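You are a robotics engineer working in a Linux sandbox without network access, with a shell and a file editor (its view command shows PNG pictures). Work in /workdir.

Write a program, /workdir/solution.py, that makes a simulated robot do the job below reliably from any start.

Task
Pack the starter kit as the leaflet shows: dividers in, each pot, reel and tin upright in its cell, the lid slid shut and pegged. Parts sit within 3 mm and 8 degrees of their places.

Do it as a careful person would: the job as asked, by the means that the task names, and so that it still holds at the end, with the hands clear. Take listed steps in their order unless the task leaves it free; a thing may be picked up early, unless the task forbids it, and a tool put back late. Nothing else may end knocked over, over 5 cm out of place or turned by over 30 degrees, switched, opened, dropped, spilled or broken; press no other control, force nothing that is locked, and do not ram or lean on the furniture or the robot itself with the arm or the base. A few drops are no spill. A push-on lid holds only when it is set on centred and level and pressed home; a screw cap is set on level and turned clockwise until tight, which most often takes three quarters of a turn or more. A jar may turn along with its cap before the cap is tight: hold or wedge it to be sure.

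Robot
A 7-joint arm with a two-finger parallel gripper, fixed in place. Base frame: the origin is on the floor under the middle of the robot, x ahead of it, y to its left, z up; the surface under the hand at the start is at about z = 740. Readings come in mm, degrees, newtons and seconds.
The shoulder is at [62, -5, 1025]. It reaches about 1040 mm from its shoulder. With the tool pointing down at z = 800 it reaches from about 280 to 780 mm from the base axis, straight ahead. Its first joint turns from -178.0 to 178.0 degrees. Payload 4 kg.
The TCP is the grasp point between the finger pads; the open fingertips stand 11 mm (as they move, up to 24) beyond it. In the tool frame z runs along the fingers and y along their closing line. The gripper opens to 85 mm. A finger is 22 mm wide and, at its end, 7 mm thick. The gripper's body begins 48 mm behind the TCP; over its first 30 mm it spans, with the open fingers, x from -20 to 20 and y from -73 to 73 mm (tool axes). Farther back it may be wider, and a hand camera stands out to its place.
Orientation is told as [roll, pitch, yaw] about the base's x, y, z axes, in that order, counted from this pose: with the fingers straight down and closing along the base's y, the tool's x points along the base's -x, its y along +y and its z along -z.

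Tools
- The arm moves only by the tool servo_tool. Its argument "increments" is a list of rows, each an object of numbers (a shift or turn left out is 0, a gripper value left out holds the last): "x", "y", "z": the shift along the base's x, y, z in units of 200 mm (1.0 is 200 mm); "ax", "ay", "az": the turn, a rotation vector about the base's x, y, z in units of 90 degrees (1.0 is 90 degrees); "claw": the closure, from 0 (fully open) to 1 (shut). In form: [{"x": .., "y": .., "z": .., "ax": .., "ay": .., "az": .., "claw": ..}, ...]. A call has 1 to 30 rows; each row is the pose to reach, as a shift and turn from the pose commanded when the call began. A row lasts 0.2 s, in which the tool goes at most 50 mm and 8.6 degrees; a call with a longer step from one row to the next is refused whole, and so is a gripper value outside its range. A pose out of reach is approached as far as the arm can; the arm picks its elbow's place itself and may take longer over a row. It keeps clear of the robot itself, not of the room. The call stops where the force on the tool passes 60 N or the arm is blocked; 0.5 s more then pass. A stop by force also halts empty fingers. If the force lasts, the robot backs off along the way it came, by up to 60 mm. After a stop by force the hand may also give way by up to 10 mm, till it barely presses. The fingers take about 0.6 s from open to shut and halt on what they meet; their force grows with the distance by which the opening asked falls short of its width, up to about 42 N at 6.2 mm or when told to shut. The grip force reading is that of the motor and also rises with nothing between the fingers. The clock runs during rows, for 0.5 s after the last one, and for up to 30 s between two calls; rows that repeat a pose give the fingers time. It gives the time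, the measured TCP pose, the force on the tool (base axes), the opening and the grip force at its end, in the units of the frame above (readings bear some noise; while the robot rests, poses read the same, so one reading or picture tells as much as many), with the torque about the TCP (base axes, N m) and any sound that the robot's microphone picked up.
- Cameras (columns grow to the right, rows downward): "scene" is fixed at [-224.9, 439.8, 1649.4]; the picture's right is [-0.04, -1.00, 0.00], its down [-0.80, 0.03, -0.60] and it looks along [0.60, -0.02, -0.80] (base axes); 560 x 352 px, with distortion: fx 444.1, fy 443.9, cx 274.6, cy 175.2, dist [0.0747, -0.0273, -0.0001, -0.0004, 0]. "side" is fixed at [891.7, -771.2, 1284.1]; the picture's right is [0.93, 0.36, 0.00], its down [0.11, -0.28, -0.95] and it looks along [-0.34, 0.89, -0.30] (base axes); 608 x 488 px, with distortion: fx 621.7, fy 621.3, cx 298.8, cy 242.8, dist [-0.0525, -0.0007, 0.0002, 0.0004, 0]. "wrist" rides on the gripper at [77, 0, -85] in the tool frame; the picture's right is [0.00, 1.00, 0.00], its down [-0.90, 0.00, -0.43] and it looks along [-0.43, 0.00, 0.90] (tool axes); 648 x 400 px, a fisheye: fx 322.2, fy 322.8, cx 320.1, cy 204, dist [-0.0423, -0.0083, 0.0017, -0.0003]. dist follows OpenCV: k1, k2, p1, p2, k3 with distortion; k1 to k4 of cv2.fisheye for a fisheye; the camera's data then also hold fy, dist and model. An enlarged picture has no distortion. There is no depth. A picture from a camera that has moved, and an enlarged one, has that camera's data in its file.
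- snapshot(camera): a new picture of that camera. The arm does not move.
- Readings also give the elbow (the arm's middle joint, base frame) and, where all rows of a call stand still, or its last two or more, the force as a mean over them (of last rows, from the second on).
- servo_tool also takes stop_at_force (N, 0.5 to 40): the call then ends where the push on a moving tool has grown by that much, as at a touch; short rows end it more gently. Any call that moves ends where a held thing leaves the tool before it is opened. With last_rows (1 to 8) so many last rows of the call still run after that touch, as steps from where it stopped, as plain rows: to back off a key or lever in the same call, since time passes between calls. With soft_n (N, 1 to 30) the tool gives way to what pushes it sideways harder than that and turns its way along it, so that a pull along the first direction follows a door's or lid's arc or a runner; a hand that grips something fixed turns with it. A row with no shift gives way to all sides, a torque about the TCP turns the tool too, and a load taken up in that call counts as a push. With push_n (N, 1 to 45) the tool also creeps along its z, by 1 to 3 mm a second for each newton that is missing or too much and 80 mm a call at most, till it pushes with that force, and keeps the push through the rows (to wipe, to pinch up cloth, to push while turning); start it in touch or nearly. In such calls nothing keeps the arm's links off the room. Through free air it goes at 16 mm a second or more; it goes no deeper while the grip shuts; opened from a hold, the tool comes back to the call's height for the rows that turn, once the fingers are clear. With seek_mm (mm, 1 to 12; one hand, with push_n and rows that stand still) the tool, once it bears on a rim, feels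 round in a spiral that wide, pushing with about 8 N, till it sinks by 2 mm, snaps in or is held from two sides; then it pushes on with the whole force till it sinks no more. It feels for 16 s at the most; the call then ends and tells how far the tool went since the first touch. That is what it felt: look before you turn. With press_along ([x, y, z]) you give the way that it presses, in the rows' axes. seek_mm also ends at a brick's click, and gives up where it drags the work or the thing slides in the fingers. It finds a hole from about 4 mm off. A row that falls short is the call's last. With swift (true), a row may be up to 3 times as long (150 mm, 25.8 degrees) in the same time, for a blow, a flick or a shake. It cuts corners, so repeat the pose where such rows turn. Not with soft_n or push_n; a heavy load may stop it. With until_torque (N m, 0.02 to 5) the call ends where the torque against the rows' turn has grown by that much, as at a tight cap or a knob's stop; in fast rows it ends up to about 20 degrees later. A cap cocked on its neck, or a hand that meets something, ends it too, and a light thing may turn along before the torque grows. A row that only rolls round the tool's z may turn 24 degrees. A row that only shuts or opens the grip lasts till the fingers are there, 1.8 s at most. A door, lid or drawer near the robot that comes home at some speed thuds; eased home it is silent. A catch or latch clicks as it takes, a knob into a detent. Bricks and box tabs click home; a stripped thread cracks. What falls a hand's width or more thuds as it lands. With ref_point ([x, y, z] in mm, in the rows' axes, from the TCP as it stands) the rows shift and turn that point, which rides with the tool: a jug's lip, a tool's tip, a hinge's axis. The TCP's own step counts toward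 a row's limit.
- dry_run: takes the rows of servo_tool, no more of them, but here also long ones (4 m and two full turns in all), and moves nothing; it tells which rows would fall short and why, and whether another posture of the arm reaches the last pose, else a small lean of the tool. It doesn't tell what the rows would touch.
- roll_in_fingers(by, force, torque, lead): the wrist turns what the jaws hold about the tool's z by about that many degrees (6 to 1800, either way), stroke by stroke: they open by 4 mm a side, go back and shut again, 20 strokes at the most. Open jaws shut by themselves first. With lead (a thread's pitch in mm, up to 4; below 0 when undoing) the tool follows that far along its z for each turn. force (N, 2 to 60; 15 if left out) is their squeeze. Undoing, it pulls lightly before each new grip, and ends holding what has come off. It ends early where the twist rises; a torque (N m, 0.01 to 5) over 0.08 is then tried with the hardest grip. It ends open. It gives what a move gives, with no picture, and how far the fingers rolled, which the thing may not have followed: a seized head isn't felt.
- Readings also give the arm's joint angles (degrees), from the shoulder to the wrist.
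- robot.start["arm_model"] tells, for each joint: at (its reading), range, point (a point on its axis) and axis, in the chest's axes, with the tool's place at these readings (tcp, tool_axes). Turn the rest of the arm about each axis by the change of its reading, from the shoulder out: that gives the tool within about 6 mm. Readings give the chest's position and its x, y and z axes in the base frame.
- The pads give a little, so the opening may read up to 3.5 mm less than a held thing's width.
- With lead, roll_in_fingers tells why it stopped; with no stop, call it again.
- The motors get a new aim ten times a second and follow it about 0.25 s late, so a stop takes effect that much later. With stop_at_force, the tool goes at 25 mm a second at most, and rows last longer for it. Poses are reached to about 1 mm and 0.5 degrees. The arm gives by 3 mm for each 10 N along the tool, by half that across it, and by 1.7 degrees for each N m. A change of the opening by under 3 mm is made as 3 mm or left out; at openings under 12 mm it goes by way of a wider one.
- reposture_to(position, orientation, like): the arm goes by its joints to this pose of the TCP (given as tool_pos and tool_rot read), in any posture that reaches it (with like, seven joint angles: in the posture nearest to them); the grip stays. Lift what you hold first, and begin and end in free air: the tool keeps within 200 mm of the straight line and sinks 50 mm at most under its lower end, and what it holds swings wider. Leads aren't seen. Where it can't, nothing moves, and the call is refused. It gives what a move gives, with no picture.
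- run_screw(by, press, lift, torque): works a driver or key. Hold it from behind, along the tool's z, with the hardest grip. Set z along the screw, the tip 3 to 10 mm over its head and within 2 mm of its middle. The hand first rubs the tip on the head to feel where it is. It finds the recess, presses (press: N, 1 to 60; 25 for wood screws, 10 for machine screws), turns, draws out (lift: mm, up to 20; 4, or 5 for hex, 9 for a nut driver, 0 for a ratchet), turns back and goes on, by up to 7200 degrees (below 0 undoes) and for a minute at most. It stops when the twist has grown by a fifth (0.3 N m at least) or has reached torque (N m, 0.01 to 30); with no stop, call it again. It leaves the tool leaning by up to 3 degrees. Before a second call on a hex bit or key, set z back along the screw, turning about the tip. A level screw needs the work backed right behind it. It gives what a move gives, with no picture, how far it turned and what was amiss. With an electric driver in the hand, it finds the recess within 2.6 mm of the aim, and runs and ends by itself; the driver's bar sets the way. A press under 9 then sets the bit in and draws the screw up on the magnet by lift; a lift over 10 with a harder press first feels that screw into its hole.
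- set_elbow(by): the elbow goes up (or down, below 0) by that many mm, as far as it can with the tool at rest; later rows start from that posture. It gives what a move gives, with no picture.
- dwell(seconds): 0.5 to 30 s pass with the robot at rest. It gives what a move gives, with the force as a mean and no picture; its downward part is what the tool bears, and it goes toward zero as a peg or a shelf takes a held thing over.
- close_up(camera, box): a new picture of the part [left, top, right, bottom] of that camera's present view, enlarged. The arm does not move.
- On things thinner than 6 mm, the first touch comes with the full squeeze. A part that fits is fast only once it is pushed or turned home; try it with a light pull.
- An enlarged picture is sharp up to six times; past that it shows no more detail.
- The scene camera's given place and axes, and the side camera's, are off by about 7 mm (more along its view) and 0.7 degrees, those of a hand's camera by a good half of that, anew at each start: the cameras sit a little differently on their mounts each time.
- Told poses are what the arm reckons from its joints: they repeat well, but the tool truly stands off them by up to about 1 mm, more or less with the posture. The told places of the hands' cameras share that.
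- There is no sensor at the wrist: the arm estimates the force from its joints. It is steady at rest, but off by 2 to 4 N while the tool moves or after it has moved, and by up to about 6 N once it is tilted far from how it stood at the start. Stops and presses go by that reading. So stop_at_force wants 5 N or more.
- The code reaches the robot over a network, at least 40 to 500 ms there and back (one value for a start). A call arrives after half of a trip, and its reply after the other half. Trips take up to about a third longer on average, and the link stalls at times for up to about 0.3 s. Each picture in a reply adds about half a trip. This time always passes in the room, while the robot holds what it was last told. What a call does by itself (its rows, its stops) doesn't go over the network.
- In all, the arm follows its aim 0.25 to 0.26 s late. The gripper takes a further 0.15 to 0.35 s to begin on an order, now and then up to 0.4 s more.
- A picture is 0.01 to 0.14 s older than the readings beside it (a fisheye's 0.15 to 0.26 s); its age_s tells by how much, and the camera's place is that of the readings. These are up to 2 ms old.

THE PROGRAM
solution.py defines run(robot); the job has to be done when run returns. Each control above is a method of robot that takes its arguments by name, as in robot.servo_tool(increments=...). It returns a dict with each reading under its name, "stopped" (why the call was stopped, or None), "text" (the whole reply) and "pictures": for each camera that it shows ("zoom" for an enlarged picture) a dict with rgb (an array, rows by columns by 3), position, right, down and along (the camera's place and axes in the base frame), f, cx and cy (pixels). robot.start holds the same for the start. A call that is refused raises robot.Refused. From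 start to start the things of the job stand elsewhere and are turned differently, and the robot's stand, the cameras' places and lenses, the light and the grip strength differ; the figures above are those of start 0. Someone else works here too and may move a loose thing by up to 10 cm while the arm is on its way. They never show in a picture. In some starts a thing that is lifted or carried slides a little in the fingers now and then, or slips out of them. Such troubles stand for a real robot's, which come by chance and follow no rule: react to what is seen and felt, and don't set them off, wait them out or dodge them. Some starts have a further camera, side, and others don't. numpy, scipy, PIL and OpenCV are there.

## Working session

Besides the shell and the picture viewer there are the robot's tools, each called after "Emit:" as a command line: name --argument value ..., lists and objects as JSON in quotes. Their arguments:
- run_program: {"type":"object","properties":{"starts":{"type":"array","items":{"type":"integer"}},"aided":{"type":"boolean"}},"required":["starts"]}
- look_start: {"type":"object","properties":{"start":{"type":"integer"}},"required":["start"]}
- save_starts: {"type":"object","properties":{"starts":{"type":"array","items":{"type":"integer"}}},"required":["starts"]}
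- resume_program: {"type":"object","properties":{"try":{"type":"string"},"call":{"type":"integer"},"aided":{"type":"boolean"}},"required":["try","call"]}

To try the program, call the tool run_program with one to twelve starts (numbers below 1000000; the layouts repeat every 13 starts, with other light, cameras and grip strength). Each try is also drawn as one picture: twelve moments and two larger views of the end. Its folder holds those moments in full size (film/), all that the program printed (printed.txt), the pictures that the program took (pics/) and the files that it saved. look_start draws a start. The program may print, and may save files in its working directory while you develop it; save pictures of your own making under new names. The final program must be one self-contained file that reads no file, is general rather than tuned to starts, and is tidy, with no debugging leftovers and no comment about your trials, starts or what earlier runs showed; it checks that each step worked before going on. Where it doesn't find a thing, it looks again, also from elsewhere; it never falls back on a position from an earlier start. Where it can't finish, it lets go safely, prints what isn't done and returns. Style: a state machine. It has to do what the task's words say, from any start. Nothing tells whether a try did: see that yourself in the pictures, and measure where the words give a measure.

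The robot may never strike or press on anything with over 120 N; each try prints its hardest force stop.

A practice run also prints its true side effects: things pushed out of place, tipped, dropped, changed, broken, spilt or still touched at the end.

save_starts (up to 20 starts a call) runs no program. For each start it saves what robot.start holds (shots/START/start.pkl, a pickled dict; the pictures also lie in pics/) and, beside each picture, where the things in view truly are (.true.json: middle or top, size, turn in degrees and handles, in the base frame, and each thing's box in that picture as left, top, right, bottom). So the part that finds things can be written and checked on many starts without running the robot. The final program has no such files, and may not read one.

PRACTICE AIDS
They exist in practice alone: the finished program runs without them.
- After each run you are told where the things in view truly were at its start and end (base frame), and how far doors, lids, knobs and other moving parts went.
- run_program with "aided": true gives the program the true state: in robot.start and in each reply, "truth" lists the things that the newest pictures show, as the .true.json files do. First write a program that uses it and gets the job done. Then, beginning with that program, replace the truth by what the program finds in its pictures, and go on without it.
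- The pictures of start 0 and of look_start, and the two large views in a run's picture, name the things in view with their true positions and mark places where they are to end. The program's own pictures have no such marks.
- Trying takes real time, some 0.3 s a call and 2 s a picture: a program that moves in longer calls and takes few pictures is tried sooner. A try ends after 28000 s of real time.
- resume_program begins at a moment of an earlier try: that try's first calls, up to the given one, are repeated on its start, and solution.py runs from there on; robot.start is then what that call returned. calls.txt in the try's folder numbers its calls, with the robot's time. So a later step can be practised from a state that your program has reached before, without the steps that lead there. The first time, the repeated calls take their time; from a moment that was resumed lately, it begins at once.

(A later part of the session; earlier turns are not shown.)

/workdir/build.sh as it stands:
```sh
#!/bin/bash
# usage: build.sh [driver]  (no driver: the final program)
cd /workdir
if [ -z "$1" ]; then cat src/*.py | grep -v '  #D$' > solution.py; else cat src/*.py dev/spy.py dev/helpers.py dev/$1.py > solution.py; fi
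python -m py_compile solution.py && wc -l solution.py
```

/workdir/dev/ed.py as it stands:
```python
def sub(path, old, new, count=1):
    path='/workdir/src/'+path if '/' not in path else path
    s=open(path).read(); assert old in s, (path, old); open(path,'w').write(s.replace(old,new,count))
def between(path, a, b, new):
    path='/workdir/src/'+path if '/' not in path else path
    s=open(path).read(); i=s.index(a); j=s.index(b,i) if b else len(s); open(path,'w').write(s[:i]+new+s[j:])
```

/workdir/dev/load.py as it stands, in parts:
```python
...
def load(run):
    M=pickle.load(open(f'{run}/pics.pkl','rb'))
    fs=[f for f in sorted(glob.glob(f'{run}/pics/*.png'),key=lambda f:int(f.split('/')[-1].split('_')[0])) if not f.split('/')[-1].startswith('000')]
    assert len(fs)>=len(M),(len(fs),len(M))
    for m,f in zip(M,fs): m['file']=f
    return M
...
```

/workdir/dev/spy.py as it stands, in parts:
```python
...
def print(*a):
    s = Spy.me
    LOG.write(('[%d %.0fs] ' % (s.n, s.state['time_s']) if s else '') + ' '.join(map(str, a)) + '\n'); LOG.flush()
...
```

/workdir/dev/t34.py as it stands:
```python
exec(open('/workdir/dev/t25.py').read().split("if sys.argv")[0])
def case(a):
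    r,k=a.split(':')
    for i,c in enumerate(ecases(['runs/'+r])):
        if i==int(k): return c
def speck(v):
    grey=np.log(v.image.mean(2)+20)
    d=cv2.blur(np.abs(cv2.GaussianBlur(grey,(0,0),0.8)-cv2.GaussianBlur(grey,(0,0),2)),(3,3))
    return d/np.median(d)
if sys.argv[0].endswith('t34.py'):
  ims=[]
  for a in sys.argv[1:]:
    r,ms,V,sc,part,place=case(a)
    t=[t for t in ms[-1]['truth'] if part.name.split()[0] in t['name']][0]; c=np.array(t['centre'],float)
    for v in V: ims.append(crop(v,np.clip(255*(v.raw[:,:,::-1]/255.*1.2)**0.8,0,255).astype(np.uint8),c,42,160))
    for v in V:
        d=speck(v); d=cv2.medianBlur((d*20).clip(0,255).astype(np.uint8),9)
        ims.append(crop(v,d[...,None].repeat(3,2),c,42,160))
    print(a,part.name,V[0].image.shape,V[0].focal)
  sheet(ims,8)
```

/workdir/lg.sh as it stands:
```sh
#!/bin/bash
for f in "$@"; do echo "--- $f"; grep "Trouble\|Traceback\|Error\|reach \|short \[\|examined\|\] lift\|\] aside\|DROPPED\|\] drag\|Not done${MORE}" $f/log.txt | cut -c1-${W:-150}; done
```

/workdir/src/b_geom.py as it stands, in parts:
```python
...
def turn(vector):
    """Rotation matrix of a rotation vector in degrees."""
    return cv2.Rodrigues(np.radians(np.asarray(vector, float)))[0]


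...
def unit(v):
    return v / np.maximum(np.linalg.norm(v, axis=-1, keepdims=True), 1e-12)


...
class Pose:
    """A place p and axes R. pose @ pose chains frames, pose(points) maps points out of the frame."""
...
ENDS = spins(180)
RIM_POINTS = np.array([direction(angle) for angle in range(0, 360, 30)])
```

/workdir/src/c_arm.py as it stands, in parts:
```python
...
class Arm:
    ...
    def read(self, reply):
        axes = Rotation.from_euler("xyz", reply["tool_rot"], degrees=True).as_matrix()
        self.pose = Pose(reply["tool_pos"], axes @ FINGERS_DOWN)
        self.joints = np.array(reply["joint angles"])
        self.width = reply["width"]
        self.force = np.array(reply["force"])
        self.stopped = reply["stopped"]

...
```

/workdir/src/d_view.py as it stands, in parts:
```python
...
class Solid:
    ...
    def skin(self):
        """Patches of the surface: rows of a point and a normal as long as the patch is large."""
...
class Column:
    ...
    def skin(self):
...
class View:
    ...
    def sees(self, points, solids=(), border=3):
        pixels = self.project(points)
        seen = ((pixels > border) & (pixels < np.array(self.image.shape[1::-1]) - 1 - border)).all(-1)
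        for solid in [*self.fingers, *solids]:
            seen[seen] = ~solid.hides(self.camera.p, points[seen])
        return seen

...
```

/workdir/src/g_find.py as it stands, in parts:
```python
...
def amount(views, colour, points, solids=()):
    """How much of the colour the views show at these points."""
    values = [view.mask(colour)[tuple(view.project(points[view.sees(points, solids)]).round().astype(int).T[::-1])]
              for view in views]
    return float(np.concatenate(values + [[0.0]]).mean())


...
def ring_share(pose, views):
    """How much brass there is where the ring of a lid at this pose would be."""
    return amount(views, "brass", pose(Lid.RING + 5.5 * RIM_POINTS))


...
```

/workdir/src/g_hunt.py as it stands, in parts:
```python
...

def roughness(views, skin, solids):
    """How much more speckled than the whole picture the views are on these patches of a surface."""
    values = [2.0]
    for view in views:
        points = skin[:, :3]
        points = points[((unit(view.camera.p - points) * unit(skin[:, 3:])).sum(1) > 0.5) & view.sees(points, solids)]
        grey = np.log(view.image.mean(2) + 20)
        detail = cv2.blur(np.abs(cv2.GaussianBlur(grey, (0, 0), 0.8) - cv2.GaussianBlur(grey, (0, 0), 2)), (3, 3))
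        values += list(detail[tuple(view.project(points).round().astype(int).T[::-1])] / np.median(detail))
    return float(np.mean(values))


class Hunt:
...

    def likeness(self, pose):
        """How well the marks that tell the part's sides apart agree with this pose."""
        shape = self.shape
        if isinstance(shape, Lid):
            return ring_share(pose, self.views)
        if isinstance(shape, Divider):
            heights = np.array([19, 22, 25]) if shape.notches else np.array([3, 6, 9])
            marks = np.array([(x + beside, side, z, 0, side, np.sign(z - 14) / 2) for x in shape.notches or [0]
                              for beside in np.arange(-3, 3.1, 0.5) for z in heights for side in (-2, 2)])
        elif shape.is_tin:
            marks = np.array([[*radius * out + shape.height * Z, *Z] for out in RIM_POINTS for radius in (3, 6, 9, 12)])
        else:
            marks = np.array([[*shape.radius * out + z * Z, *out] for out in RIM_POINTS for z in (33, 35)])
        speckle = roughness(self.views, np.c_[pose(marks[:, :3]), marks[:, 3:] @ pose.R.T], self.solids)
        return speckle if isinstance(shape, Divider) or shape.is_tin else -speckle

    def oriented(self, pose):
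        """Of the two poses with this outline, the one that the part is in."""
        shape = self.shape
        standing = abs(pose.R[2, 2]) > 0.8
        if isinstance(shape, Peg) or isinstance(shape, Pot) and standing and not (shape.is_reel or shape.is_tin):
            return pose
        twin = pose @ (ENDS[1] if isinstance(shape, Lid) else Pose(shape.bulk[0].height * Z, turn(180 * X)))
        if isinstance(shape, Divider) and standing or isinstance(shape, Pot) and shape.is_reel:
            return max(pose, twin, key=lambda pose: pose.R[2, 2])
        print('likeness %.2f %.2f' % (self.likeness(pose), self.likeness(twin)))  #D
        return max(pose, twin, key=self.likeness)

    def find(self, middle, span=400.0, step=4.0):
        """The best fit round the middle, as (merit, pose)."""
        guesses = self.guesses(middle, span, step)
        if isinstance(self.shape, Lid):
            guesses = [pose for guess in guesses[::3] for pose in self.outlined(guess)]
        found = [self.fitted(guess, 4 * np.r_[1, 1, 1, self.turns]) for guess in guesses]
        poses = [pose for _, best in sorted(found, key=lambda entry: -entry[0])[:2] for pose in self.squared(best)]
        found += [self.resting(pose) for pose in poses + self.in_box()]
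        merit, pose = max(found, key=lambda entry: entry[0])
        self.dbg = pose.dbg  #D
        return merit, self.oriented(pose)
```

```bash
cd /workdir && cat > /tmp/e.py <<'EOF'
exec(open('/workdir/dev/ed.py').read())
between('g_hunt.py','    def likeness(self, pose):','    def find(self','''    def likeness(self, pose):
        """How well the marks that tell the part's sides apart agree with this pose."""
        shape = self.shape
        if isinstance(shape, Lid):
            return ring_share(pose, self.views)
        if isinstance(shape, Divider):
            heights = np.array([19, 22, 25]) if shape.notches else np.array([3, 6, 9])
            notches = [(x + beside, side, z, 0, side, np.sign(z - 14) / 2) for x in shape.notches or [0]
                       for beside in np.arange(-3, 3.1, 0.5) for z in heights for side in (-2, 2)]
            return roughness(self.views, pose, np.array(notches), self.solids)
        top = pose @ Pose(shape.height * Z)
        facing = [view for view in self.views if unit(view.camera.p - top.p) @ top.R[:, 2] > 0.4]
        if shape.is_tin:
            label = np.vstack([radius * RIM_POINTS for radius in range(2, 13, 2)])
            return amount(facing, "line", top(label), self.solids) - 0.04 * bool(facing)
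        if abs(pose.R[2, 2]) > 0.8:
            middle, rim = (amount(facing, shape.colour, top(radius * RIM_POINTS), self.solids) for radius in (12, 17.5))
            return rim - 0.65 * middle  # the cap is wider than the beads
        cap = [[*shape.radius * out + z * Z, *out] for out in RIM_POINTS for z in (33, 35)]
        return -roughness(self.views, pose, np.array(cap), self.solids)

    def oriented(self, pose):
        """Of the two poses with this outline, the one that the part is in."""
        shape = self.shape
        if isinstance(shape, Peg):
            return pose
        twin = pose @ (ENDS[1] if isinstance(shape, Lid) else Pose(shape.bulk[0].height * Z, turn(180 * X)))
        if isinstance(shape, Divider) and abs(pose.R[2, 2]) > 0.8 or isinstance(shape, Pot) and shape.is_reel:
            return max(pose, twin, key=lambda pose: pose.R[2, 2])
        print('likeness %.2f %.2f' % (self.likeness(pose), self.likeness(twin)))  #D
        return max(pose, twin, key=self.likeness)

''')
sub('g_hunt.py','''def roughness(views, skin, solids):
    """How much more speckled than the whole picture the views are on these patches of a surface."""
    values = [2.0]
    for view in views:
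        points = skin[:, :3]
        points = points[((unit(view.camera.p - points) * unit(skin[:, 3:])).sum(1) > 0.5) & view.sees(points, solids)]
''','''def roughness(views, pose, skin, solids):
    """How much more speckled than the whole picture the views are on these patches of a part at this pose."""
    values, normals = [2.0], unit(skin[:, 3:]) @ pose.R.T
    for view in views:
        points = pose(skin[:, :3])
        points = points[((unit(view.camera.p - points) * normals).sum(1) > 0.5) & view.sees(points, solids)]
''')
EOF
python /tmp/e.py; python dev/t36.py 024_start77:0,3 024_start90:3 028_start77:0 034_start311:0,1 034_start313:0 037_start318:2,3,4,8 034_start308:0 034_start310:1 037_start317:0 | cut -c1-60; cat dev/res.py dev/resd.py dev/drop.py dev/drive.py; cat dev/until.txt dev/from.txt dev/kinds.txt
```

```text
exec(open('/workdir/dev/drive.py').read())
FROM=open('/workdir/dev/from.txt').read().strip()
exec(open('/workdir/dev/res.py').read())
_choose = Job.choose
def choose(self):
    if sum(p.packed for p in self.scene.parts) >= int(open('/workdir/dev/until.txt').read()): return None
    return _choose(self)
Job.choose = choose
exec(open('/workdir/dev/drive.py').read().replace('def run(robot)', 'def run0(robot)'))
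KINDS = open('/workdir/dev/kinds.txt').read().split()
def run(robot):
    job, state = make_job(robot); seed = int(abs(robot.start['pictures']['scene']['position'][0]) * 1000) if 'scene' in robot.start.get('pictures', {}) else 1
    rng = np.random.default_rng(seed); sc = job.scene
    groups = dict(long=sc.parts[:1], short=sc.parts[1:4], pot=sc.pots, tin=[sc.pots[4]], lid=[sc.lid], peg=[sc.parts[-1]])
    victims = [groups[k.split(':')[0]][rng.integers(len(groups[k.split(':')[0]]))] for k in KINDS if rng.random() < float((k + ':1').split(':')[1])]
    print('victims', [v.name for v in victims])
    hand, arm = job.hand, job.arm; follow = arm.follow
    def dropping(poses, opening=None, **o):
        part = hand.held
        if part in victims and len(poses) > 8 and not o and poses[-1].p[2] > 840 and np.linalg.norm((poses[-1].p - arm.aim.p)[:2]) > 40:
            victims.remove(part); k = int(rng.uniform(0.15, 1.1) * len(poses)); k = max(k, 3)
            follow(poses[:k]); rest = poses[k:k + 2] or poses[-1:]
            follow(rest + rest[-1:] * 3, opening=arm.width + 14); arm.line(hand.lifted(arm.aim, arm.aim.p[2] + 40)); follow([arm.aim], opening=0)
            arm.stopped = 'the held thing left the tool'; print('DROPPED', part.name, arm.aim.p); return False
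        return follow(poses, opening, **o)
    arm.follow = dropping
    try: job.run(state)
    except Exception: print(traceback.format_exc())
    builtins.print('packed', sum(p.packed for p in job.scene.parts), 'troubles', sum(n for (s, _), n in job.visits.items() if s == job.recover))
UNTIL = {'long': 4, 'short': 4}
_choose = Job.choose
def choose(self):
    n = max(UNTIL.get(k.split(':')[0], 99) for k in KINDS)
    if sum(p.packed for p in self.scene.parts) >= n: return None
    return _choose(self)
Job.choose = choose

import copy, os
CK = {}
def checkpoint(job, state, place=None):
    h = job.hand
    CK[Spy.me.n + 0.5 * (place is not None)] = pickle.dumps(dict(t=Spy.me.state['time_s'], state=state.__name__, place=place, flags=(job.surveyed, job.rack_seen, job.box_placed), middle=job.middle, facing=job.facing, shoulder=job.arm.shoulder, scene=job.scene, part=job.part, aim=job.arm.aim,
                                     hand={k: v for k, v in h.__dict__.items() if k not in ('robot', 'scene', 'arm')}))
    pickle.dump(CK, open('ck.pkl', 'wb'))
def make_job(robot):
    global JOB
    import sys, types
    mod = sys.modules.setdefault(__name__, types.ModuleType(__name__)); mod.__dict__.update(globals())
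    robot = Spy(robot)
    if robot.start['time_s'] < 1:
        JOB = job = Job(robot); return job, job.begin
    cks = [pickle.loads(b) for b in pickle.load(open('/workdir/runs/%s/ck.pkl' % FROM, 'rb')).values()]
    c = min(cks, key=lambda c: abs(c['t'] - robot.start['time_s'])); print('resume', c['state'], c['t'])
    JOB = job = Job.__new__(Job); job.robot = robot; job.scene = c['scene']; job.part = c['part']; job.middle = c['middle']; job.facing = c['facing']; job.visits = collections.Counter(); job.views = []; job.surveyed, job.rack_seen, job.box_placed = c['flags']
    job.hand = h = Hand.__new__(Hand); h.__dict__.update(c['hand']); h.robot = robot; h.scene = job.scene
    job.arm = h.arm = a = Arm.__new__(Arm); a.robot = robot; a.shoulder = c['shoulder']; a.aim = c['aim']
    a.read(robot.servo_tool(increments=[{}]))
    return job, getattr(job, c['state'])
def run(robot):
    job, state = make_job(robot)
    try: job.run(state)
    except Exception: print(traceback.format_exc())
    builtins.print('packed', sum(p.packed for p in job.scene.parts), 'troubles', sum(n for (s, _), n in job.visits.items() if s == job.recover))
    import resource; builtins.print('peak MB', resource.getrusage(resource.RUSAGE_SELF).ru_maxrss // 1024)
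12
035_start313
pot tin:0.5 lid:0.4 peg:0.5multiprocessing.pool.RemoteTraceback: 
"""
Traceback (most recent call last):
  File "/workdir/dev/t36.py", line 13, in one
    s='line '+' '.join('%.2f'%amount([v],'line',pts,h.solids) for v in V)+' rough '+' '.join('%.1f'%roughness([v],np.c_[pts,np.tile(Z,(len(pts),1))],h.solids) for v in V)
                                                                                    ~~~~~~~~^^^^^^^^^^^^^^^^^^^^^^^^^^^^^^^^^^^^^^^^^^^^^^^^^^^^^^^^^^^^^^^^^^^^^^^^^^^^^^
  File "/workdir/dev/t36.py", line 13, in <genexpr>
    s='line '+' '.join('%.2f'%amount([v],'line',pts,h.solids) for v in V)+' rough '+' '.join('%.1f'%roughness([v],np.c_[pts,np.tile(Z,(len(pts),1))],h.solids) for v in V)
                                                                                                    ~~~~~~~~~^^^^^^^^^^^^^^^^^^^^^^^^^^^^^^^^^^^^^^^^^^^^^^^^^
TypeError: roughness() missing 1 required positional argument: 'solids'
"""

The above exception was the direct cause of the following exception:

Traceback (most recent call last):
  File "/workdir/dev/t36.py", line 21, in <module>
    with mp.Pool(2) as p: print('\n'.join(p.map(one,A,1)))
                                          ~~~~~^^^^^^^^^
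TypeError: roughness() missing 1 required positional argument: 'solids'
```

```bash
cd /workdir && cat src/h_hand.py; grep -n "blue reel" -B6 -A3 runs/037_start317/log.txt | grep -n "Trouble" -B8 -A3 | cut -c1-190 | head -40
```

```text
# ---------------------------------------------------------------- moving, looking and gripping

CRUISE = 865.0
WIDE = (124, 0, 524, 300)
NEAR = (144, 0, 504, 300)


class Hand:
    """The arm with its camera, in the scene: moves that keep clear, looks and grips."""

    def __init__(self, robot, scene):
        self.robot, self.scene, self.arm = robot, scene, Arm(robot)
        self.mount = np.zeros(6)
        self.table_colour = None
        self.held = self.held_width = self.grip = None
        self.failed_grasps = []

    def picture(self, window=NEAR):
        reply = self.robot.close_up(camera="wrist", box=list(window))
        view = View(reply["pictures"]["zoom"], self.arm.pose, self.arm.width)
        view.correct(self.mount)
        if self.table_colour is not None:
            view.balance(self.table_colour)
        return view

    def balls(self, opening):
        balls = hand_balls(opening)
        return balls if self.held is None else np.vstack([balls, bulk_balls(self.held.shape.bulk, self.grip)])

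    def rank(self, options, opening, but=(), want=8.0, least=1.0):
        """Takes options of (cost, hand poses, anything more), adds costs for tight room and awkward reach,
        and sorts them. Those that can't be taken are left out."""
        options = [option for option in options if all(self.arm.reaches(pose) for pose in option[1])]
        if not options:
            return []
        poses = [pose for option in options for pose in option[1]]
        gaps = clearance(poses, hand_balls(opening), self.scene.obstacles([self.held, *but]))
        present = self.arm.posture(self.arm.aim)[2]
        ranked = [(cost + max(0, want - gap) + max(map(self.arm.strain, poses))
                   + abs(self.arm.posture(poses[0])[2] - present) / 300, poses, *more)
                  for (cost, poses, *more), gap in zip(options, gaps.reshape(len(options), -1).min(1))
                  if gap >= least]
        return sorted(ranked, key=lambda option: option[0])

    def choose(self, what, options, opening, **rules):
        ranked = self.rank(options, opening, **rules)
        if not ranked:
            raise Trouble(f"no room or reach to {what}")
        return ranked[0][1:]

    def lifted(self, pose, height):
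        """The pose at this height or above, drawn in as far as the reach asks and tilted out as far as the wrist does."""
        pose, outward = pose.at_height(max(height, pose.p[2])), direction(self.arm.azimuth(pose.p))
        while self.arm.posture(pose)[0] > 724 and self.arm.radius(pose.p) > 300:
            pose = pose.shifted(-4 * outward)
        while self.arm.posture(pose)[1] > 115 and pose.R[:, 2] @ outward < 0.3:
            pose = Pose(pose.p, turn(2 * np.cross(outward, Z)) @ pose.R)
        return pose

    def way_to(self, goal, opening, height, step):
        """The lowest way across that keeps clear of all known things, as poses from over the hand to over the goal."""
        arm = self.arm
        balls = self.balls(max(arm.width, opening or 0))
        bodies = self.scene.obstacles([self.held])
        ways = []
        for rise, radius in itertools.product((0, 30, 80, 160), (None, 560, 460)):
            stops = [self.lifted(pose, height + rise) for pose in (arm.aim, goal)]
            if radius:
                stops[1:1] = [pose.shifted(min(0, radius - arm.radius(pose.p)) * direction(arm.azimuth(pose.p)))
                              for pose in stops]
            across = stops[:1] + [pose for a, b in zip(stops, stops[1:]) for pose in arm.steps(a, b, step, polar=True)]
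            gaps = clearance(across[1:], balls, bodies)
            gap = min(gaps.min(), 12) - 5 * any(arm.strain(pose) > 2.4 for pose in across[1:])
            if gap >= min(12, gaps[0] - 1, gaps[-1] - 1) > 5:
                return across
            ways.append((gap, across))
        gap, across = max(ways, key=lambda way: way[0])
        if gap < 2:
            raise Trouble("no free way")
        return across

    def travel(self, goal, opening=None, height=CRUISE, again=True):
        """Goes up, round and down to the goal. If the arm falls short, it straightens out and tries once more."""
        arm = self.arm
        step = 40 if self.held is None else 24
        first, *across = self.way_to(goal, opening, height, step)
        if opening is not None and np.linalg.norm(first.p - arm.aim.p) > 3:
            self.must(arm.line(first, step=20) or arm.stopped == OUT_OF_REACH)
        up, down = arm.steps(arm.aim, first, 0.65 * step), arm.steps(across[-1], goal, 0.65 * step)
        self.must(arm.follow(up + across + down, opening) or arm.stopped == OUT_OF_REACH)
        if arm.twisted():
            if arm.pose.p[2] > 1050:
                arm.straighten()
            else:
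                arm.raise_elbow()
        if arm.misses(goal, 5, 3):
            print('short', arm.pose.p - goal.p, turn_vector(arm.pose.R @ goal.R.T), arm.joints, arm.posture(goal))  #D
            arm.aim = arm.pose
            if not again:
                raise Trouble("the arm fell short of its goal")
            self.withdraw()
            if arm.twisted():
                self.travel(self.high_over(arm.azimuth(arm.pose.p)), again=False)
            self.travel(goal, opening, height, again=False)
        arm.settle()

    def high_over(self, azimuth, tilt=22.0):
        return Pose(self.arm.around(465, azimuth, 1100), hand_axes(azimuth - 180, tilt))

    def must(self, arrived):
        self.check_hold()
        if not arrived:
            raise Trouble(f"stopped on the way: {self.arm.stopped}")

    def check_hold(self):
        if self.held is not None and (self.arm.width < self.held_width - 2.5
                                      or "left the tool" in (self.arm.stopped or "")):
            part, self.held = self.held, None
            part.pose = self.arm.pose @ self.grip
            part.doubt()
            part.pose = None
            raise Trouble(f"the {part.name} slipped out of the fingers")

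    def go(self, *goals, step=20.0):
        self.must(self.arm.line(*goals, step=step))

    def feel(self, *goals, force=8.0, step=5.0):
        """Goes through the goals slowly. True if it met something on the way."""
        arrived = self.arm.line(*goals, step=step, stop_at_force=force)
        self.check_hold()
        return not arrived

    def look_at(self, point, distance, opening=None, tilt=10, yaw=None, window=NEAR):
        """Takes a picture of the point, with the hand as near to this tilt and yaw as the arm can."""
        sight = CAMERA(distance * unit(np.array([0, -0.17, 1])))
        options = [(abs(lean - tilt) / 5 + (0 if yaw is None else abs(wrap(turned - yaw)) / 20),
                    [Pose(point - hand_axes(turned, lean) @ sight, hand_axes(turned, lean))])
                   for turned in range(0, 360, 20) for lean in range(-20, 70, 10)]
        (pose,), = self.choose("look", options, opening or self.arm.width, want=25, least=12)
        self.travel(pose, opening)
        return self.picture(window)

    def take(self, part, grasp, width):
        """From near the grasp: goes to it and grips the part."""
        self.failed_grasps.append(grasp)
        if self.feel(grasp, force=10, step=8):
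            print(' met', (grasp.inv() @ self.arm.pose).p, self.arm.force)  #D
            if np.linalg.norm(self.arm.pose.p - grasp.p) > 4:
                raise Trouble(f"met something on the way to the {part.name}")
            self.go(self.arm.aim.raised(1))
        opening = self.arm.width
        self.arm.open_to(0)
        print('take', part.name, self.arm.width, (grasp.inv() @ self.arm.pose).p)  #D
        if not 0.87 * width - 2 < self.arm.width < width + 2:
            self.arm.open_to(opening)
            raise Trouble(f"the fingers did not close on the {part.name}")
        self.failed_grasps.pop()
        grip = self.arm.pose.inv() @ part.pose
        self.held, self.held_width, part.handled = part, self.arm.width, True
        self.grip = grip.shifted(-grip(part.shape.centre)[1] * Y)

    def measure_grip(self, play):
        """Finds in a picture how the held part sits in the fingers, in case it has slid."""
        shape, views = self.held.shape, [self.picture()]
        pose, share = fit(shape, search(shape, self.arm.pose @ self.grip, views, play), views, np.maximum(play, 0.3))
        d = self.grip.inv() @ self.arm.pose.inv() @ pose; print(' in hand', '%.2f' % share, d.p.round(2).tolist(), turn_vector(d.R).round(2).tolist())  #D
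        if share < 0.4:
            raise Trouble(f"the {self.held.name} has shifted in the fingers")
        self.grip = self.arm.pose.inv() @ pose

    def rise(self, by, step=10.0):
        """Goes up, as far as the arm reaches."""
        goal = self.lifted(self.arm.aim, self.arm.aim.p[2] + by)
        self.must(self.arm.line(goal, step=step) or self.arm.stopped == OUT_OF_REACH)

    def withdraw(self):
        self.rise(max(40, CRUISE + 60 * (self.held is None) - self.arm.aim.p[2]), step=20)
        self.arm.settle()

    def holding_at(self, pose):
        """The pose of the hand that brings the held part to this pose."""
        return pose @ self.grip.inv()

    def release(self, play):
        part, self.held = self.held, None
        part.pose = self.arm.pose @ self.grip
        self.arm.open_to(self.arm.width + play)

    def set_down(self, pose, play):
        """Carries the held part till the hand is at the pose or the part stands, lets go and rises."""
        self.travel(self.lifted(pose, pose.p[2] + 20))
        self.feel(pose, force=7)
        if self.arm.pose.p[2] > pose.p[2] + 15:
            self.scene.reserved += [body.placed(pose @ self.grip) for body in self.held.shape.bulk]
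            raise Trouble(f"met something where the {self.held.name} was to go")
        self.release(play)
        self.rise(35)

    def drag(self, part, top, shift):
        """Sets the shut fingertips on this point of the part and draws it along. False if there is no room."""
        tips = [pinch(top, self.scene.box.yaw + yaw, tilt, 0, 0) for yaw in range(0, 360, 30) for tilt in (0, 20)]
        options = self.rank([(slant(tip), [tip, tip.shifted(shift)]) for tip in tips], 0, but=[part], least=0.3)
        if options:
            tip, _ = options[0][1]
            print('drag', shift, top)  #D
            self.travel(tip.raised(15), opening=0)
            self.feel(tip.raised(-6), force=6, step=2)
            print(' touch', self.arm.pose.p - tip.p, self.arm.force)  #D
            self.go(self.arm.aim.raised(-0.5), self.arm.aim.raised(-0.5).shifted(shift), step=2)
            print(' dragged', self.arm.pose.p - tip.p, self.arm.force)  #D
            self.rise(30)
        return bool(options)

    def press(self, pose, force, start=10.0):
        """Presses down with shut fingers, from start above the pose. Returns how far above it they stay."""
        self.travel(pose.raised(start), opening=0, height=pose.p[2] + 45)
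        self.feel(pose.raised(-force / 3 - 3), force=force, step=2)
        height = self.arm.pose.p[2] - pose.p[2]
        print('press', height, self.arm.force, self.arm.stopped)  #D
        self.rise(45 - height, step=20)
        return height
4-175-[219 568s] measure clasp tin 1.00 [ 0.1 -0.1  0. ] err [-0.3 -0.5  0. ] -83.6
5-176-[219 568s] result clasp tin at [-0.4  0.3] yaw 84 tilt 180 z [748.0, 786.0] seen [ 0.1 -0.1] colour 0.92
6-177-[219 568s] == choose clasp tin
7-178:[219 568s] == pick_pot blue reel
8-179-[219 568s] plan 2.5 tilt 0
9-180:[222 577s] measure blue reel 0.85 [0.6 0.5 0. ] err [0.7 0.  0. ] 27.0
10-181-[222 577s] top 0.92 0.88
11-182:[225 584s] take blue reel 0.0 [ 0.4  0.1 -0. ]
12:183:[226 586s] Trouble: the fingers did not close on the blue reel.
13-184:[226 586s] == recover blue reel
14-185:[227 588s] == survey blue reel
15-186-[242 615s] leaflet 0.99 [680.3 476.5 740. ] -43.877382558017466
```

```bash
cd /workdir && sed -i "s/+' rough '.*$//" dev/t36.py && python dev/t36.py 024_start77:0,3 024_start90:3 028_start77:0 034_start311:0,1 034_start313:0 037_start318:2,3,4,8 034_start308:0 034_start310:1 037_start317:0 | cut -c1-60; python - <<'EOF'
import pickle
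M=pickle.load(open('/workdir/runs/037_start317/pics.pkl','rb'))
last=None
for m in M:
    for t in m['truth']:
        if 'blue' in t['name'] and t['centre']!=last: print(m['n'],m['time_s'],t['centre']); last=t['centre']
EOF
```

```text
024_start77:0    purple m 1.34 tilt   0 true   0 e0.4 0.95 0
024_start77:3    purple m 1.03 tilt 180 true 180 e0.6 0.99 0
024_start90:3    purple m 0.94 tilt 180 true 180 e1.7 0.91 0
028_start77:0    red po m 1.27 tilt   0 true   0 e0.6 0.87 0
034_start311:0   red po m 1.33 tilt   0 true   0 e0.4 0.97 0
034_start311:1   clasp  m 0.78 tilt   0 true   0 e1.5 line 0
034_start313:0   red po m 1.12 tilt   0 true   0 e1.2 0.99 0
037_start318:2   green  m 1.02 tilt 180 true 180 e0.2 0.77 0
037_start318:3   green  m 0.93 tilt 180 true 180 e0.3 0.99 0
037_start318:4   green  m 0.91 tilt 180 true 180 e1.1 0.93 0
037_start318:8   red po m 1.22 tilt   0 true   0 e1.0 0.99 0
034_start308:0   clasp  m 0.94 tilt   0 true   0 e1.2 line 0
034_start310:1   clasp  m 0.90 tilt   0 true   0 e1.6 line 0
037_start317:0   clasp  m 0.96 tilt 179 true 180 e3.6 line 0
5 13.5 [397.0, 638.0, 760.0]
230 596.4 [438.0, 676.0, 760.0]
249 656.4 [461.0, 345.0, 836.0]
255 667.2 [461.0, 345.0, 768.0]
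312 828.7 [571.0, 218.0, 760.0]
317 839.6 [455.0, 340.0, 836.0]
323 850.8 [460.0, 346.0, 768.0]
```

```bash
cd /workdir && cat > dev/lay.txt <<'EOF'
purple pot|purple pot|0|90; yellow pot|flip|0|90
clasp tin|flip|0|90; yellow pot|yellow pot|90|90
green pot|green pot|0|90; red pot|flip|0|90
clasp tin|table|0|90; blue reel|pink pot|0|90
EOF
rm -f /tmp/laylock*; echo 12 > dev/until.txt; ./build.sh lay
```

```text
2593 solution.py
```

Emit:
run_program --starts '[319,320,321,322]' --aided true

```text
start 319: the program ran to its end; ended at 1123 s after 465 calls; force stops 0; side effects: none; picture: runs/038_start319/film.png
truly, at the start (base frame, mm): kit box middle [416.0, 370.0, 771.0], turned -45.0 degrees; long divider middle [632.0, 110.0, 759.0], turned -47.0 degrees; short divider middle [553.0, 37.0, 759.0], turned -47.0 degrees; short divider middle [579.0, 61.0, 759.0], turned -47.0 degrees; short divider middle [605.0, 86.0, 759.0], turned -47.0 degrees; red bead pot middle [284.0, 310.0, 760.0], turned 7.0 degrees; yellow bead pot middle [117.0, 648.0, 760.0], turned 10.0 degrees; green bead pot middle [160.0, 592.0, 760.0], turned -143.0 degrees; purple bead pot middle [266.0, 747.0, 760.0], turned -42.0 degrees; pink bead pot middle [327.0, 527.0, 760.0], turned -132.0 degrees; white thread reel middle [256.0, 493.0, 760.0], turned -98.0 degrees; blue thread reel middle [437.0, 518.0, 760.0], turned -11.0 degrees; clasp tin middle [207.0, 383.0, 759.0], turned -115.0 degrees; sliding lid middle [854.0, 237.0, 752.0], turned 98.0 degrees; locking peg middle [502.0, 175.0, 756.0], turned 75.0 degrees; peg block middle [375.0, 219.0, 751.0], turned -45.0 degrees
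truly, at the end (base frame, mm): kit box middle [417.0, 373.0, 771.0], turned -45.0 degrees; long divider middle [412.0, 377.0, 762.0], turned -45.0 degrees; short divider middle [450.0, 339.0, 762.0], turned 45.0 degrees; short divider middle [412.0, 377.0, 762.0], turned 45.0 degrees; short divider middle [374.0, 415.0, 762.0], turned -135.0 degrees; red bead pot middle [374.0, 455.0, 768.0], turned -67.0 degrees; yellow bead pot middle [411.0, 415.0, 768.0], turned 119.0 degrees; green bead pot middle [451.0, 378.0, 768.0], turned 94.0 degrees; purple bead pot middle [488.0, 339.0, 768.0], turned -153.0 degrees; pink bead pot middle [337.0, 416.0, 768.0], turned 136.0 degrees; white thread reel middle [374.0, 378.0, 768.0], turned -118.0 degrees; blue thread reel middle [412.0, 339.0, 768.0], turned -47.0 degrees; clasp tin middle [450.0, 300.0, 767.0], turned -132.0 degrees; sliding lid middle [854.0, 237.0, 752.0], turned 98.0 degrees; locking peg middle [502.0, 175.0, 756.0], turned 75.0 degrees; peg block middle [375.0, 219.0, 751.0], turned -45.0 degrees
packed 12 troubles 4
peak MB 590

start 320: the program ran to its end; ended at 1846 s after 673 calls; force stops 0; side effects: none; picture: runs/038_start320/film.png
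truly, at the start (base frame, mm): kit box middle [423.0, 307.0, 771.0], turned 45.0 degrees; long divider middle [704.0, 77.0, 759.0], turned -30.0 degrees; short divider middle [650.0, -16.0, 759.0], turned -30.0 degrees; short divider middle [668.0, 15.0, 759.0], turned -30.0 degrees; short divider middle [686.0, 46.0, 759.0], turned -30.0 degrees; red bead pot middle [464.0, 587.0, 760.0], turned -116.0 degrees; yellow bead pot middle [392.0, 566.0, 760.0], turned -140.0 degrees; green bead pot middle [477.0, 683.0, 760.0], turned -41.0 degrees; purple bead pot middle [567.0, 508.0, 760.0], turned -1.0 degrees; pink bead pot middle [595.0, 282.0, 760.0], turned 22.0 degrees; white thread reel middle [258.0, 521.0, 760.0], turned -145.0 degrees; blue thread reel middle [414.0, 473.0, 760.0], turned -39.0 degrees; clasp tin middle [503.0, 486.0, 759.0], turned -46.0 degrees; sliding lid middle [872.0, 141.0, 752.0], turned -48.0 degrees; locking peg middle [521.0, 112.0, 756.0], turned -114.0 degrees; peg block middle [481.0, 184.0, 751.0], turned -45.0 degrees
truly, at the end (base frame, mm): kit box middle [435.0, 363.0, 771.0], turned -14.0 degrees; long divider middle [429.0, 365.0, 762.0], turned -14.0 degrees; short divider middle [482.0, 352.0, 762.0], turned 76.0 degrees; short divider middle [429.0, 365.0, 762.0], turned 76.0 degrees; short divider middle [376.0, 377.0, 762.0], turned 76.0 degrees; red bead pot middle [357.0, 410.0, 768.0], turned -101.0 degrees; yellow bead pot middle [409.0, 397.0, 768.0], turned 108.0 degrees; green bead pot middle [468.0, 384.0, 768.0], turned 2.0 degrees; purple bead pot middle [515.0, 372.0, 768.0], turned -35.0 degrees; pink bead pot middle [595.0, 282.0, 760.0], turned 22.0 degrees; white thread reel middle [258.0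, 521.0, 760.0], turned -145.0 degrees; blue thread reel middle [414.0, 473.0, 760.0], turned -39.0 degrees; clasp tin middle [407.0, 555.0, 759.0], turned -49.0 degrees; sliding lid middle [872.0, 141.0, 752.0], turned -48.0 degrees; locking peg middle [521.0, 112.0, 756.0], turned -114.0 degrees; starter kit leaflet middle [753.0, 518.0, 873.0], turned -45.0 degrees
packed 8 troubles 5
peak MB 554

start 321: the program ran to its end; ended at 954 s after 429 calls; force stops 0; side effects: none; picture: runs/038_start321/film.png
truly, at the start (base frame, mm): kit box middle [419.0, 424.0, 771.0], turned 43.0 degrees; long divider middle [744.0, 128.0, 759.0], turned -51.0 degrees; short divider middle [659.0, 60.0, 759.0], turned -51.0 degrees; short divider middle [687.0, 83.0, 759.0], turned -51.0 degrees; short divider middle [715.0, 105.0, 759.0], turned -51.0 degrees; red bead pot middle [305.0, 472.0, 760.0], turned 108.0 degrees; yellow bead pot middle [353.0, 640.0, 760.0], turned 83.0 degrees; green bead pot middle [224.0, 500.0, 760.0], turned -19.0 degrees; purple bead pot middle [329.0, 568.0, 760.0], turned 175.0 degrees; pink bead pot middle [222.0, 586.0, 760.0], turned 48.0 degrees; white thread reel middle [258.0, 692.0, 760.0], turned 52.0 degrees; blue thread reel middle [495.0, 587.0, 760.0], turned -157.0 degrees; clasp tin middle [443.0, 658.0, 759.0], turned -167.0 degrees; sliding lid middle [756.0, 282.0, 752.0], turned -40.0 degrees; locking peg middle [571.0, 219.0, 756.0], turned -65.0 degrees
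truly, at the end (base frame, mm): kit box middle [456.0, 424.0, 771.0], turned 113.0 degrees; long divider middle [459.0, 418.0, 762.0], turned -67.0 degrees; short divider middle [437.0, 467.0, 762.0], turned 24.0 degrees; short divider middle [458.0, 418.0, 762.0], turned 23.0 degrees; short divider middle [480.0, 368.0, 762.0], turned -157.0 degrees; red bead pot middle [465.0, 333.0, 768.0], turned 130.0 degrees; yellow bead pot middle [445.0, 383.0, 768.0], turned 73.0 degrees; green bead pot middle [424.0, 434.0, 768.0], turned 3.0 degrees; purple bead pot middle [402.0, 481.0, 768.0], turned 123.0 degrees; pink bead pot middle [515.0, 354.0, 768.0], turned 11.0 degrees; white thread reel middle [494.0, 404.0, 768.0], turned 13.0 degrees; blue thread reel middle [472.0, 454.0, 768.0], turned 177.0 degrees; clasp tin middle [451.0, 502.0, 767.0], turned -157.0 degrees; sliding lid middle [756.0, 282.0, 752.0], turned -40.0 degrees; locking peg middle [571.0, 219.0, 756.0], turned -65.0 degrees; peg block middle [481.0, 255.0, 751.0], turned -45.0 degrees
packed 12 troubles 1
peak MB 517

start 322: the program ran to its end; ended at 1386 s after 545 calls; force stops 0; side effects: none; picture: runs/038_start322/film.png
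truly, at the start (base frame, mm): kit box middle [616.0, 183.0, 771.0], turned 113.0 degrees; long divider middle [728.0, -95.0, 759.0], turned -47.0 degrees; short divider middle [650.0, -169.0, 759.0], turned -47.0 degrees; short divider middle [676.0, -145.0, 759.0], turned -47.0 degrees; short divider middle [702.0, -120.0, 759.0], turned -47.0 degrees; red bead pot middle [420.0, 87.0, 760.0], turned -164.0 degrees; yellow bead pot middle [277.0, 359.0, 760.0], turned -117.0 degrees; green bead pot middle [388.0, 351.0, 760.0], turned -148.0 degrees; purple bead pot middle [473.0, 353.0, 760.0], turned 45.0 degrees; pink bead pot middle [360.0, 289.0, 760.0], turned -68.0 degrees; white thread reel middle [295.0, 231.0, 760.0], turned 101.0 degrees; blue thread reel middle [600.0, 547.0, 760.0], turned -28.0 degrees; clasp tin middle [546.0, 477.0, 759.0], turned 62.0 degrees; sliding lid middle [827.0, -40.0, 752.0], turned -40.0 degrees; locking peg middle [605.0, -24.0, 756.0], turned -147.0 degrees
truly, at the end (base frame, mm): kit box middle [619.0, 183.0, 771.0], turned 113.0 degrees; long divider middle [621.0, 177.0, 762.0], turned -67.0 degrees; short divider middle [600.0, 226.0, 762.0], turned 23.0 degrees; short divider middle [642.0, 127.0, 762.0], turned 23.0 degrees; short divider middle [621.0, 177.0, 762.0], turned 23.0 degrees; red bead pot middle [628.0, 92.0, 768.0], turned -96.0 degrees; yellow bead pot middle [606.0, 141.0, 768.0], turned -150.0 degrees; green bead pot middle [586.0, 191.0, 768.0], turned -152.0 degrees; purple bead pot middle [565.0, 241.0, 768.0], turned -21.0 degrees; pink bead pot middle [360.0, 289.0, 760.0], turned -68.0 degrees; white thread reel middle [295.0, 231.0, 760.0], turned 101.0 degrees; blue thread reel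 middle [600.0, 547.0, 760.0], turned -28.0 degrees; clasp tin middle [539.0, 474.0, 759.0], turned -1.0 degrees; sliding lid middle [827.0, -40.0, 752.0], turned -40.0 degrees; locking peg middle [605.0, -24.0, 756.0], turned -147.0 degrees; starter kit leaflet middle [831.0, 348.0, 873.0], turned -52.0 degrees
packed 8 troubles 13
peak MB 594
```

```bash
cd /workdir; MORE='\|clear \|victims\|likeness\|result.*tilt [1-9]' W=135 ./lg.sh runs/038_start320 runs/038_start322 | cut -c1-130 | head -150
```

```text
--- runs/038_start320
victims [['clasp tin', 'flip', '0', '90'], ['yellow pot', 'yellow pot', '90', '90']]
[128 295s] Trouble: the purple pot slipped out of the fingers.
[153 356s] likeness 0.27 0.00
[153 356s] examined [567.  507.7 760. ] merit 1.41 at [541.5 511.  760. ] tilt 0  | err [ 0.5 -0.   0. ] true tilt 0
[190 453s] DROPPED yellow pot [416.7 396.7 815.8]
[219 526s] likeness -8.58 -3.18
[219 526s] examined [416.7 396.7 760. ] merit 1.12 at [412.3 395.8 767. ] tilt 90 box | err [-0.7 -1.2  0. ] true tilt 90
[219 526s] clear short divider True
[219 526s] lift 5.6 lean 0 4 16.0 [-17.    0.   33.9] [0.0, 0.0, -1.0]
[223 545s] aside [365.4 550.9 740. ] [0.0, 0.0, 1.0] lean 0
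[228 559s] drag [-3.1  5.   0. ] [412.3 395.8 787. ]
[244 596s] likeness -8.45 -2.97
[244 596s] examined [412.3 395.8 760. ] merit 1.25 at [413.7 396.9 767. ] tilt 90 box | err [-0.3 -1.1  0. ] true tilt 90
[244 596s] drag [-6.8  4.   0. ] [413.7 396.9 787. ]
[259 643s] likeness -8.35 -2.65
[259 643s] examined [413.7 396.9 760. ] merit 1.12 at [413.7 397.2 767. ] tilt 90 box | err [-0.3 -0.8  0. ] true tilt 90
[259 643s] drag [-6.8  4.   0. ] [413.7 397.2 787. ]
[274 689s] likeness -8.89 -2.41
[274 689s] examined [413.7 397.2 760. ] merit 1.16 at [412.4 397.5 767. ] tilt 90 box | err [-0.6 -1.5  0. ] true tilt 90
[274 689s] lift 21.2 lean 15 38.0 42.0 [-19.9   0.   20. ] [1.0, 0.0, -0.0]
[278 708s] aside [334.7 596.  759. ] [-1.0, 0.0, 0.0] lean 0
[299 756s] Trouble: the divider did not enter its slots.
[300 758s] aside [365.4 550.9 740. ] [0.0, 0.0, 1.0] lean 0
[328 828s] short [-4.7 -2.6 -6.9] [-0.9  0.4  0.4] [ 60.4  57.2 -19.6  41.7  16.3  84.  107.1] (np.float64(688.358208758967), 83.0
[331 832s] likeness -12.47 -2.14
[331 832s] examined [315.9 602.8 760. ] merit 1.05 at [314.1 597.5 759. ] tilt 90  | err [-0.9  1.5  0. ] true tilt 90
[351 886s] lift 2.1 lean 40 38.0 54.0 [17.6  0.  29.9] [-0.8, 0.0, -0.6]
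[357 899s] aside [315.9 602.8 740. ] [0.0, 0.0, 1.0] lean 50
[373 940s] likeness 0.34 0.00
[373 940s] examined [315.9 602.8 760. ] merit 1.30 at [315.7 602.8 760. ] tilt 0  | err [ 0.7 -0.2  0. ] true tilt 0
[411 1037s] DROPPED flip clasp tin
[411 1037s] lift 5.4 lean 35 38.0 54.0 [-14.9   0.    6.5] [0.8, 0.0, 0.6]
[417 1053s] Trouble: the clasp tin slipped out of the fingers.
[418 1055s] Trouble: stopped on the way: stopped in row 3: the held thing left the tool; the commanded pose is now the measured on
[445 1119s] likeness 0.00 0.00
[445 1119s] examined [503.4 485.9 760. ] merit 0.84 at [502.2 486.4 759. ] tilt 90  | err [-1.8  0.4  0. ] true tilt 90
[447 1132s] lift 2.1 lean 40 38.0 54.0 [17.6  0.  29.9] [-0.8, 0.0, -0.6]
[453 1144s] aside [407.1 555.4 740. ] [0.0, 0.0, 1.0] lean 50
[469 1186s] likeness 0.00 0.08
[469 1186s] examined [407.1 555.4 760. ] merit 0.88 at [406.7 556.3 760. ] tilt 0  | err [-0.3  1.3  1. ] true tilt 0
[478 1216s] likeness 0.00 0.11
[478 1216s] examined [508.  488.2 760. ] merit 1.01 at [406.8 555.5 760. ] tilt 0  | err [-0.2  0.5  1. ] true tilt 0
[487 1246s] likeness 0.00 0.08
[487 1246s] examined [406.8 555.5 760. ] merit 0.86 at [407.4 555.2 760. ] tilt 0  | err [0.4 0.2 1. ] true tilt 0
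[496 1276s] likeness 0.00 0.10
[496 1276s] examined [508.  488.2 760. ] merit 0.96 at [406.8 555.5 760. ] tilt 0  | err [-0.2  0.5  1. ] true tilt 0
[507 1308s] likeness 0.00 0.06
[507 1308s] examined [406.8 555.5 760. ] merit 0.90 at [406.2 556.5 760. ] tilt 0  | err [-0.8  1.5  1. ] true tilt 0
[516 1340s] likeness 0.00 0.10
[516 1340s] examined [508.  488.2 760. ] merit 0.98 at [407.  555.3 760. ] tilt 0  | err [0.  0.3 1. ] true tilt 0
[526 1372s] likeness 0.07 0.00
[526 1372s] examined [407.  555.3 760. ] merit 0.88 at [406.9 555.3 760. ] tilt 0  | err [-0.1  0.3  1. ] true tilt 0
[536 1404s] likeness 0.00 0.09
[536 1404s] examined [508.  488.2 760. ] merit 0.99 at [406.9 555.3 760. ] tilt 0  | err [-0.1  0.3  1. ] true tilt 0
[546 1435s] likeness 0.00 0.07
[546 1435s] examined [406.9 555.3 760. ] merit 0.88 at [406.5 556.3 760. ] tilt 0  | err [-0.5  1.3  1. ] true tilt 0
[556 1469s] likeness 0.00 0.09
[556 1469s] examined [508.  488.2 760. ] merit 0.99 at [406.8 555.6 760. ] tilt 0  | err [-0.2  0.6  1. ] true tilt 0
[566 1501s] likeness 0.08 0.00
[566 1501s] examined [406.8 555.6 760. ] merit 0.90 at [406.5 556.4 760. ] tilt 0  | err [-0.5  1.4  1. ] true tilt 0
[576 1534s] likeness 0.00 0.10
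[576 1534s] examined [508.  488.2 760. ] merit 1.00 at [406.9 555.5 760. ] tilt 0  | err [-0.1  0.5  1. ] true tilt 0
[585 1562s] likeness 0.00 0.08
[585 1562s] examined [406.9 555.5 760. ] merit 0.92 at [407.2 555.1 760. ] tilt 0  | err [0.2 0.1 1. ] true tilt 0
[594 1593s] likeness 0.00 0.10
[594 1593s] examined [508.  488.2 760. ] merit 0.99 at [406.8 555.5 760. ] tilt 0  | err [-0.2  0.5  1. ] true tilt 0
[604 1624s] likeness 0.00 0.08
[604 1624s] examined [406.8 555.5 760. ] merit 0.90 at [407.2 555.1 760. ] tilt 0  | err [0.2 0.1 1. ] true tilt 0
[613 1654s] likeness 0.00 0.11
[613 1654s] examined [508.  488.2 760. ] merit 1.01 at [407.  555.5 760. ] tilt 0  | err [0.  0.5 1. ] true tilt 0
[624 1686s] likeness 0.00 0.09
[624 1686s] examined [407.  555.5 760. ] merit 0.88 at [406.1 556.9 758.6] tilt 7  | err [-0.9  1.9 -0.4] true tilt 0
[634 1717s] likeness 0.00 0.10
[634 1717s] examined [508.  488.2 760. ] merit 0.96 at [406.7 555.5 760. ] tilt 0  | err [-0.3  0.5  1. ] true tilt 0
[644 1747s] likeness 0.00 0.08
[644 1747s] examined [406.7 555.5 760. ] merit 0.89 at [406.7 556.5 760. ] tilt 0  | err [-0.3  1.5  1. ] true tilt 0
[654 1778s] likeness 0.00 0.11
[654 1778s] examined [508.  488.2 760. ] merit 0.96 at [406.9 555.6 760. ] tilt 0  | err [-0.1  0.6  1. ] true tilt 0
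[663 1807s] likeness 0.00 0.09
[663 1807s] examined [406.9 555.6 760. ] merit 0.88 at [407.3 555.2 760. ] tilt 0  | err [0.3 0.2 1. ] true tilt 0
[672 1837s] likeness 0.00 0.09
[672 1837s] examined [508.  488.2 760. ] merit 1.04 at [407.1 555.4 760. ] tilt 0  | err [0.1 0.4 1. ] true tilt 0
[673 1846s] Not done: clasp tin, blue reel, white reel, pink pot, lid, peg.
--- runs/038_start322
victims [['clasp tin', 'table', '0', '90'], ['blue reel', 'pink pot', '0', '90']]
[171 386s] DROPPED clasp tin [544.7 476.3 768.4]
[198 448s] likeness 0.00 0.00
[198 448s] examined [544.7 476.3 760. ] merit 0.24 at [538.8 475.3 759. ] tilt 90  | err [-0.2  1.3  0. ] true tilt 90
[198 448s] Trouble: the clasp tin was not found.
[224 514s] likeness 0.00 0.00
[224 514s] examined [534.8 474.1 760. ] merit 0.21 at [537.7 475.7 759. ] tilt 90  | err [-1.3  1.7  0. ] true tilt 90
[224 514s] Trouble: the clasp tin was not found.
[250 580s] likeness 0.00 0.00
[250 580s] examined [535.8 473.9 760. ] merit 0.21 at [538.8 475.2 759. ] tilt 90  | err [-0.2  1.2  0. ] true tilt 90
[250 580s] Trouble: the clasp tin was not found.
[274 643s] likeness 0.00 0.00
[274 643s] examined [536.8 474.  760. ] merit 0.24 at [539.  475.5 759. ] tilt 90  | err [0.  1.5 0. ] true tilt 90
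[286 672s] likeness 0.00 0.00
[286 672s] examined [ -1.4 535.3 760. ] merit 0.34 at [152.7 682.9 770.1] tilt 110  | err [-386.3  208.9   11.1] true tilt 90
[286 672s] Trouble: the clasp tin was not found.
[313 751s] likeness 0.00 0.00
[313 751s] examined [535.5 474.3 760. ] merit 0.20 at [537.2 475.7 759. ] tilt 90  | err [-1.8  1.7  0. ] true tilt 90
[322 774s] likeness 0.00 0.00
[322 774s] examined [-32.5 508.  760. ] merit 0.38 at [100.3 617.8 796.3] tilt 110  | err [-438.7  143.8   37.3] true tilt 90
[322 774s] Trouble: the clasp tin was not found.
[350 846s] likeness 0.00 0.00
[350 846s] examined [535.3 474.  760. ] merit 0.20 at [537.  475.6 759. ] tilt 90  | err [-2.   1.6  0. ] true tilt 90
[350 846s] Trouble: the clasp tin was not found.
[377 919s] likeness 0.00 0.00
[377 919s] examined [537.2 473.9 760. ] merit 0.19 at [538.8 475.4 759. ] tilt 90  | err [-0.2  1.4  0. ] true tilt 90
[387 944s] likeness 0.00 0.00
[387 944s] examined [ -0.7 532.8 760. ] merit 0.43 at [-28.7 506.5 771.4] tilt 103  | err [-567.7   32.5   12.4] true tilt 90
[387 944s] Trouble: the clasp tin was not found.
[412 1014s] likeness 0.00 0.00
[412 1014s] examined [534.9 474.4 760. ] merit 0.22 at [538.9 475.3 759. ] tilt 90  | err [-0.1  1.3  0. ] true tilt 90
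[421 1040s] likeness 0.00 0.00
[421 1040s] examined [-25.8 514.5 760. ] merit 0.41 at [ -7.8 531.4 759. ] tilt 90  | err [-546.8   57.4    0. ] true tilt 90
[429 1066s] likeness 0.00 0.00
[429 1066s] examined [-28.8 431.7 760. ] merit 0.33 at [  8.4 543.6 759. ] tilt 90  | err [-530.6   69.6    0. ] true tilt 90
[429 1066s] Trouble: the clasp tin was not found.
[455 1139s] likeness 0.00 0.00
[455 1139s] examined [531.9 474.7 760. ] merit 0.21 at [541.4 475.7 759. ] tilt 90  | err [2.4 1.7 0. ] true tilt 90
[455 1139s] Trouble: the clasp tin was not found.
[481 1207s] likeness 0.00 0.00
[481 1207s] examined [536.9 473.8 760. ] merit 0.19 at [537.4 475.7 759. ] tilt 90  | err [-1.6  1.7  0. ] true tilt 90
[481 1207s] Trouble: the clasp tin was not found.
[507 1274s] likeness 0.00 0.00
[507 1274s] examined [534.8 474.2 760. ] merit 0.24 at [538.8 475.4 759. ] tilt 90  | err [-0.2  1.4  0. ] true tilt 90
[516 1299s] likeness 0.00 0.00
[516 1299s] examined [-24.3 514.8 760. ] merit 0.39 at [118.8 646.6 775.3] tilt 110  | err [-420.2  172.6   16.3] true tilt 90
[516 1299s] Trouble: the clasp tin was not found.
[544 1377s] likeness 0.00 0.00
[544 1377s] examined [535.1 473.9 760. ] merit 0.20 at [539.  475.2 759. ] tilt 90  | err [-0.   1.2  0. ] true tilt 90
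[544 1377s] Trouble: the clasp tin was not found.
[545 1386s] Not done: clasp tin, blue reel, white reel, pink pot, lid, peg.
```

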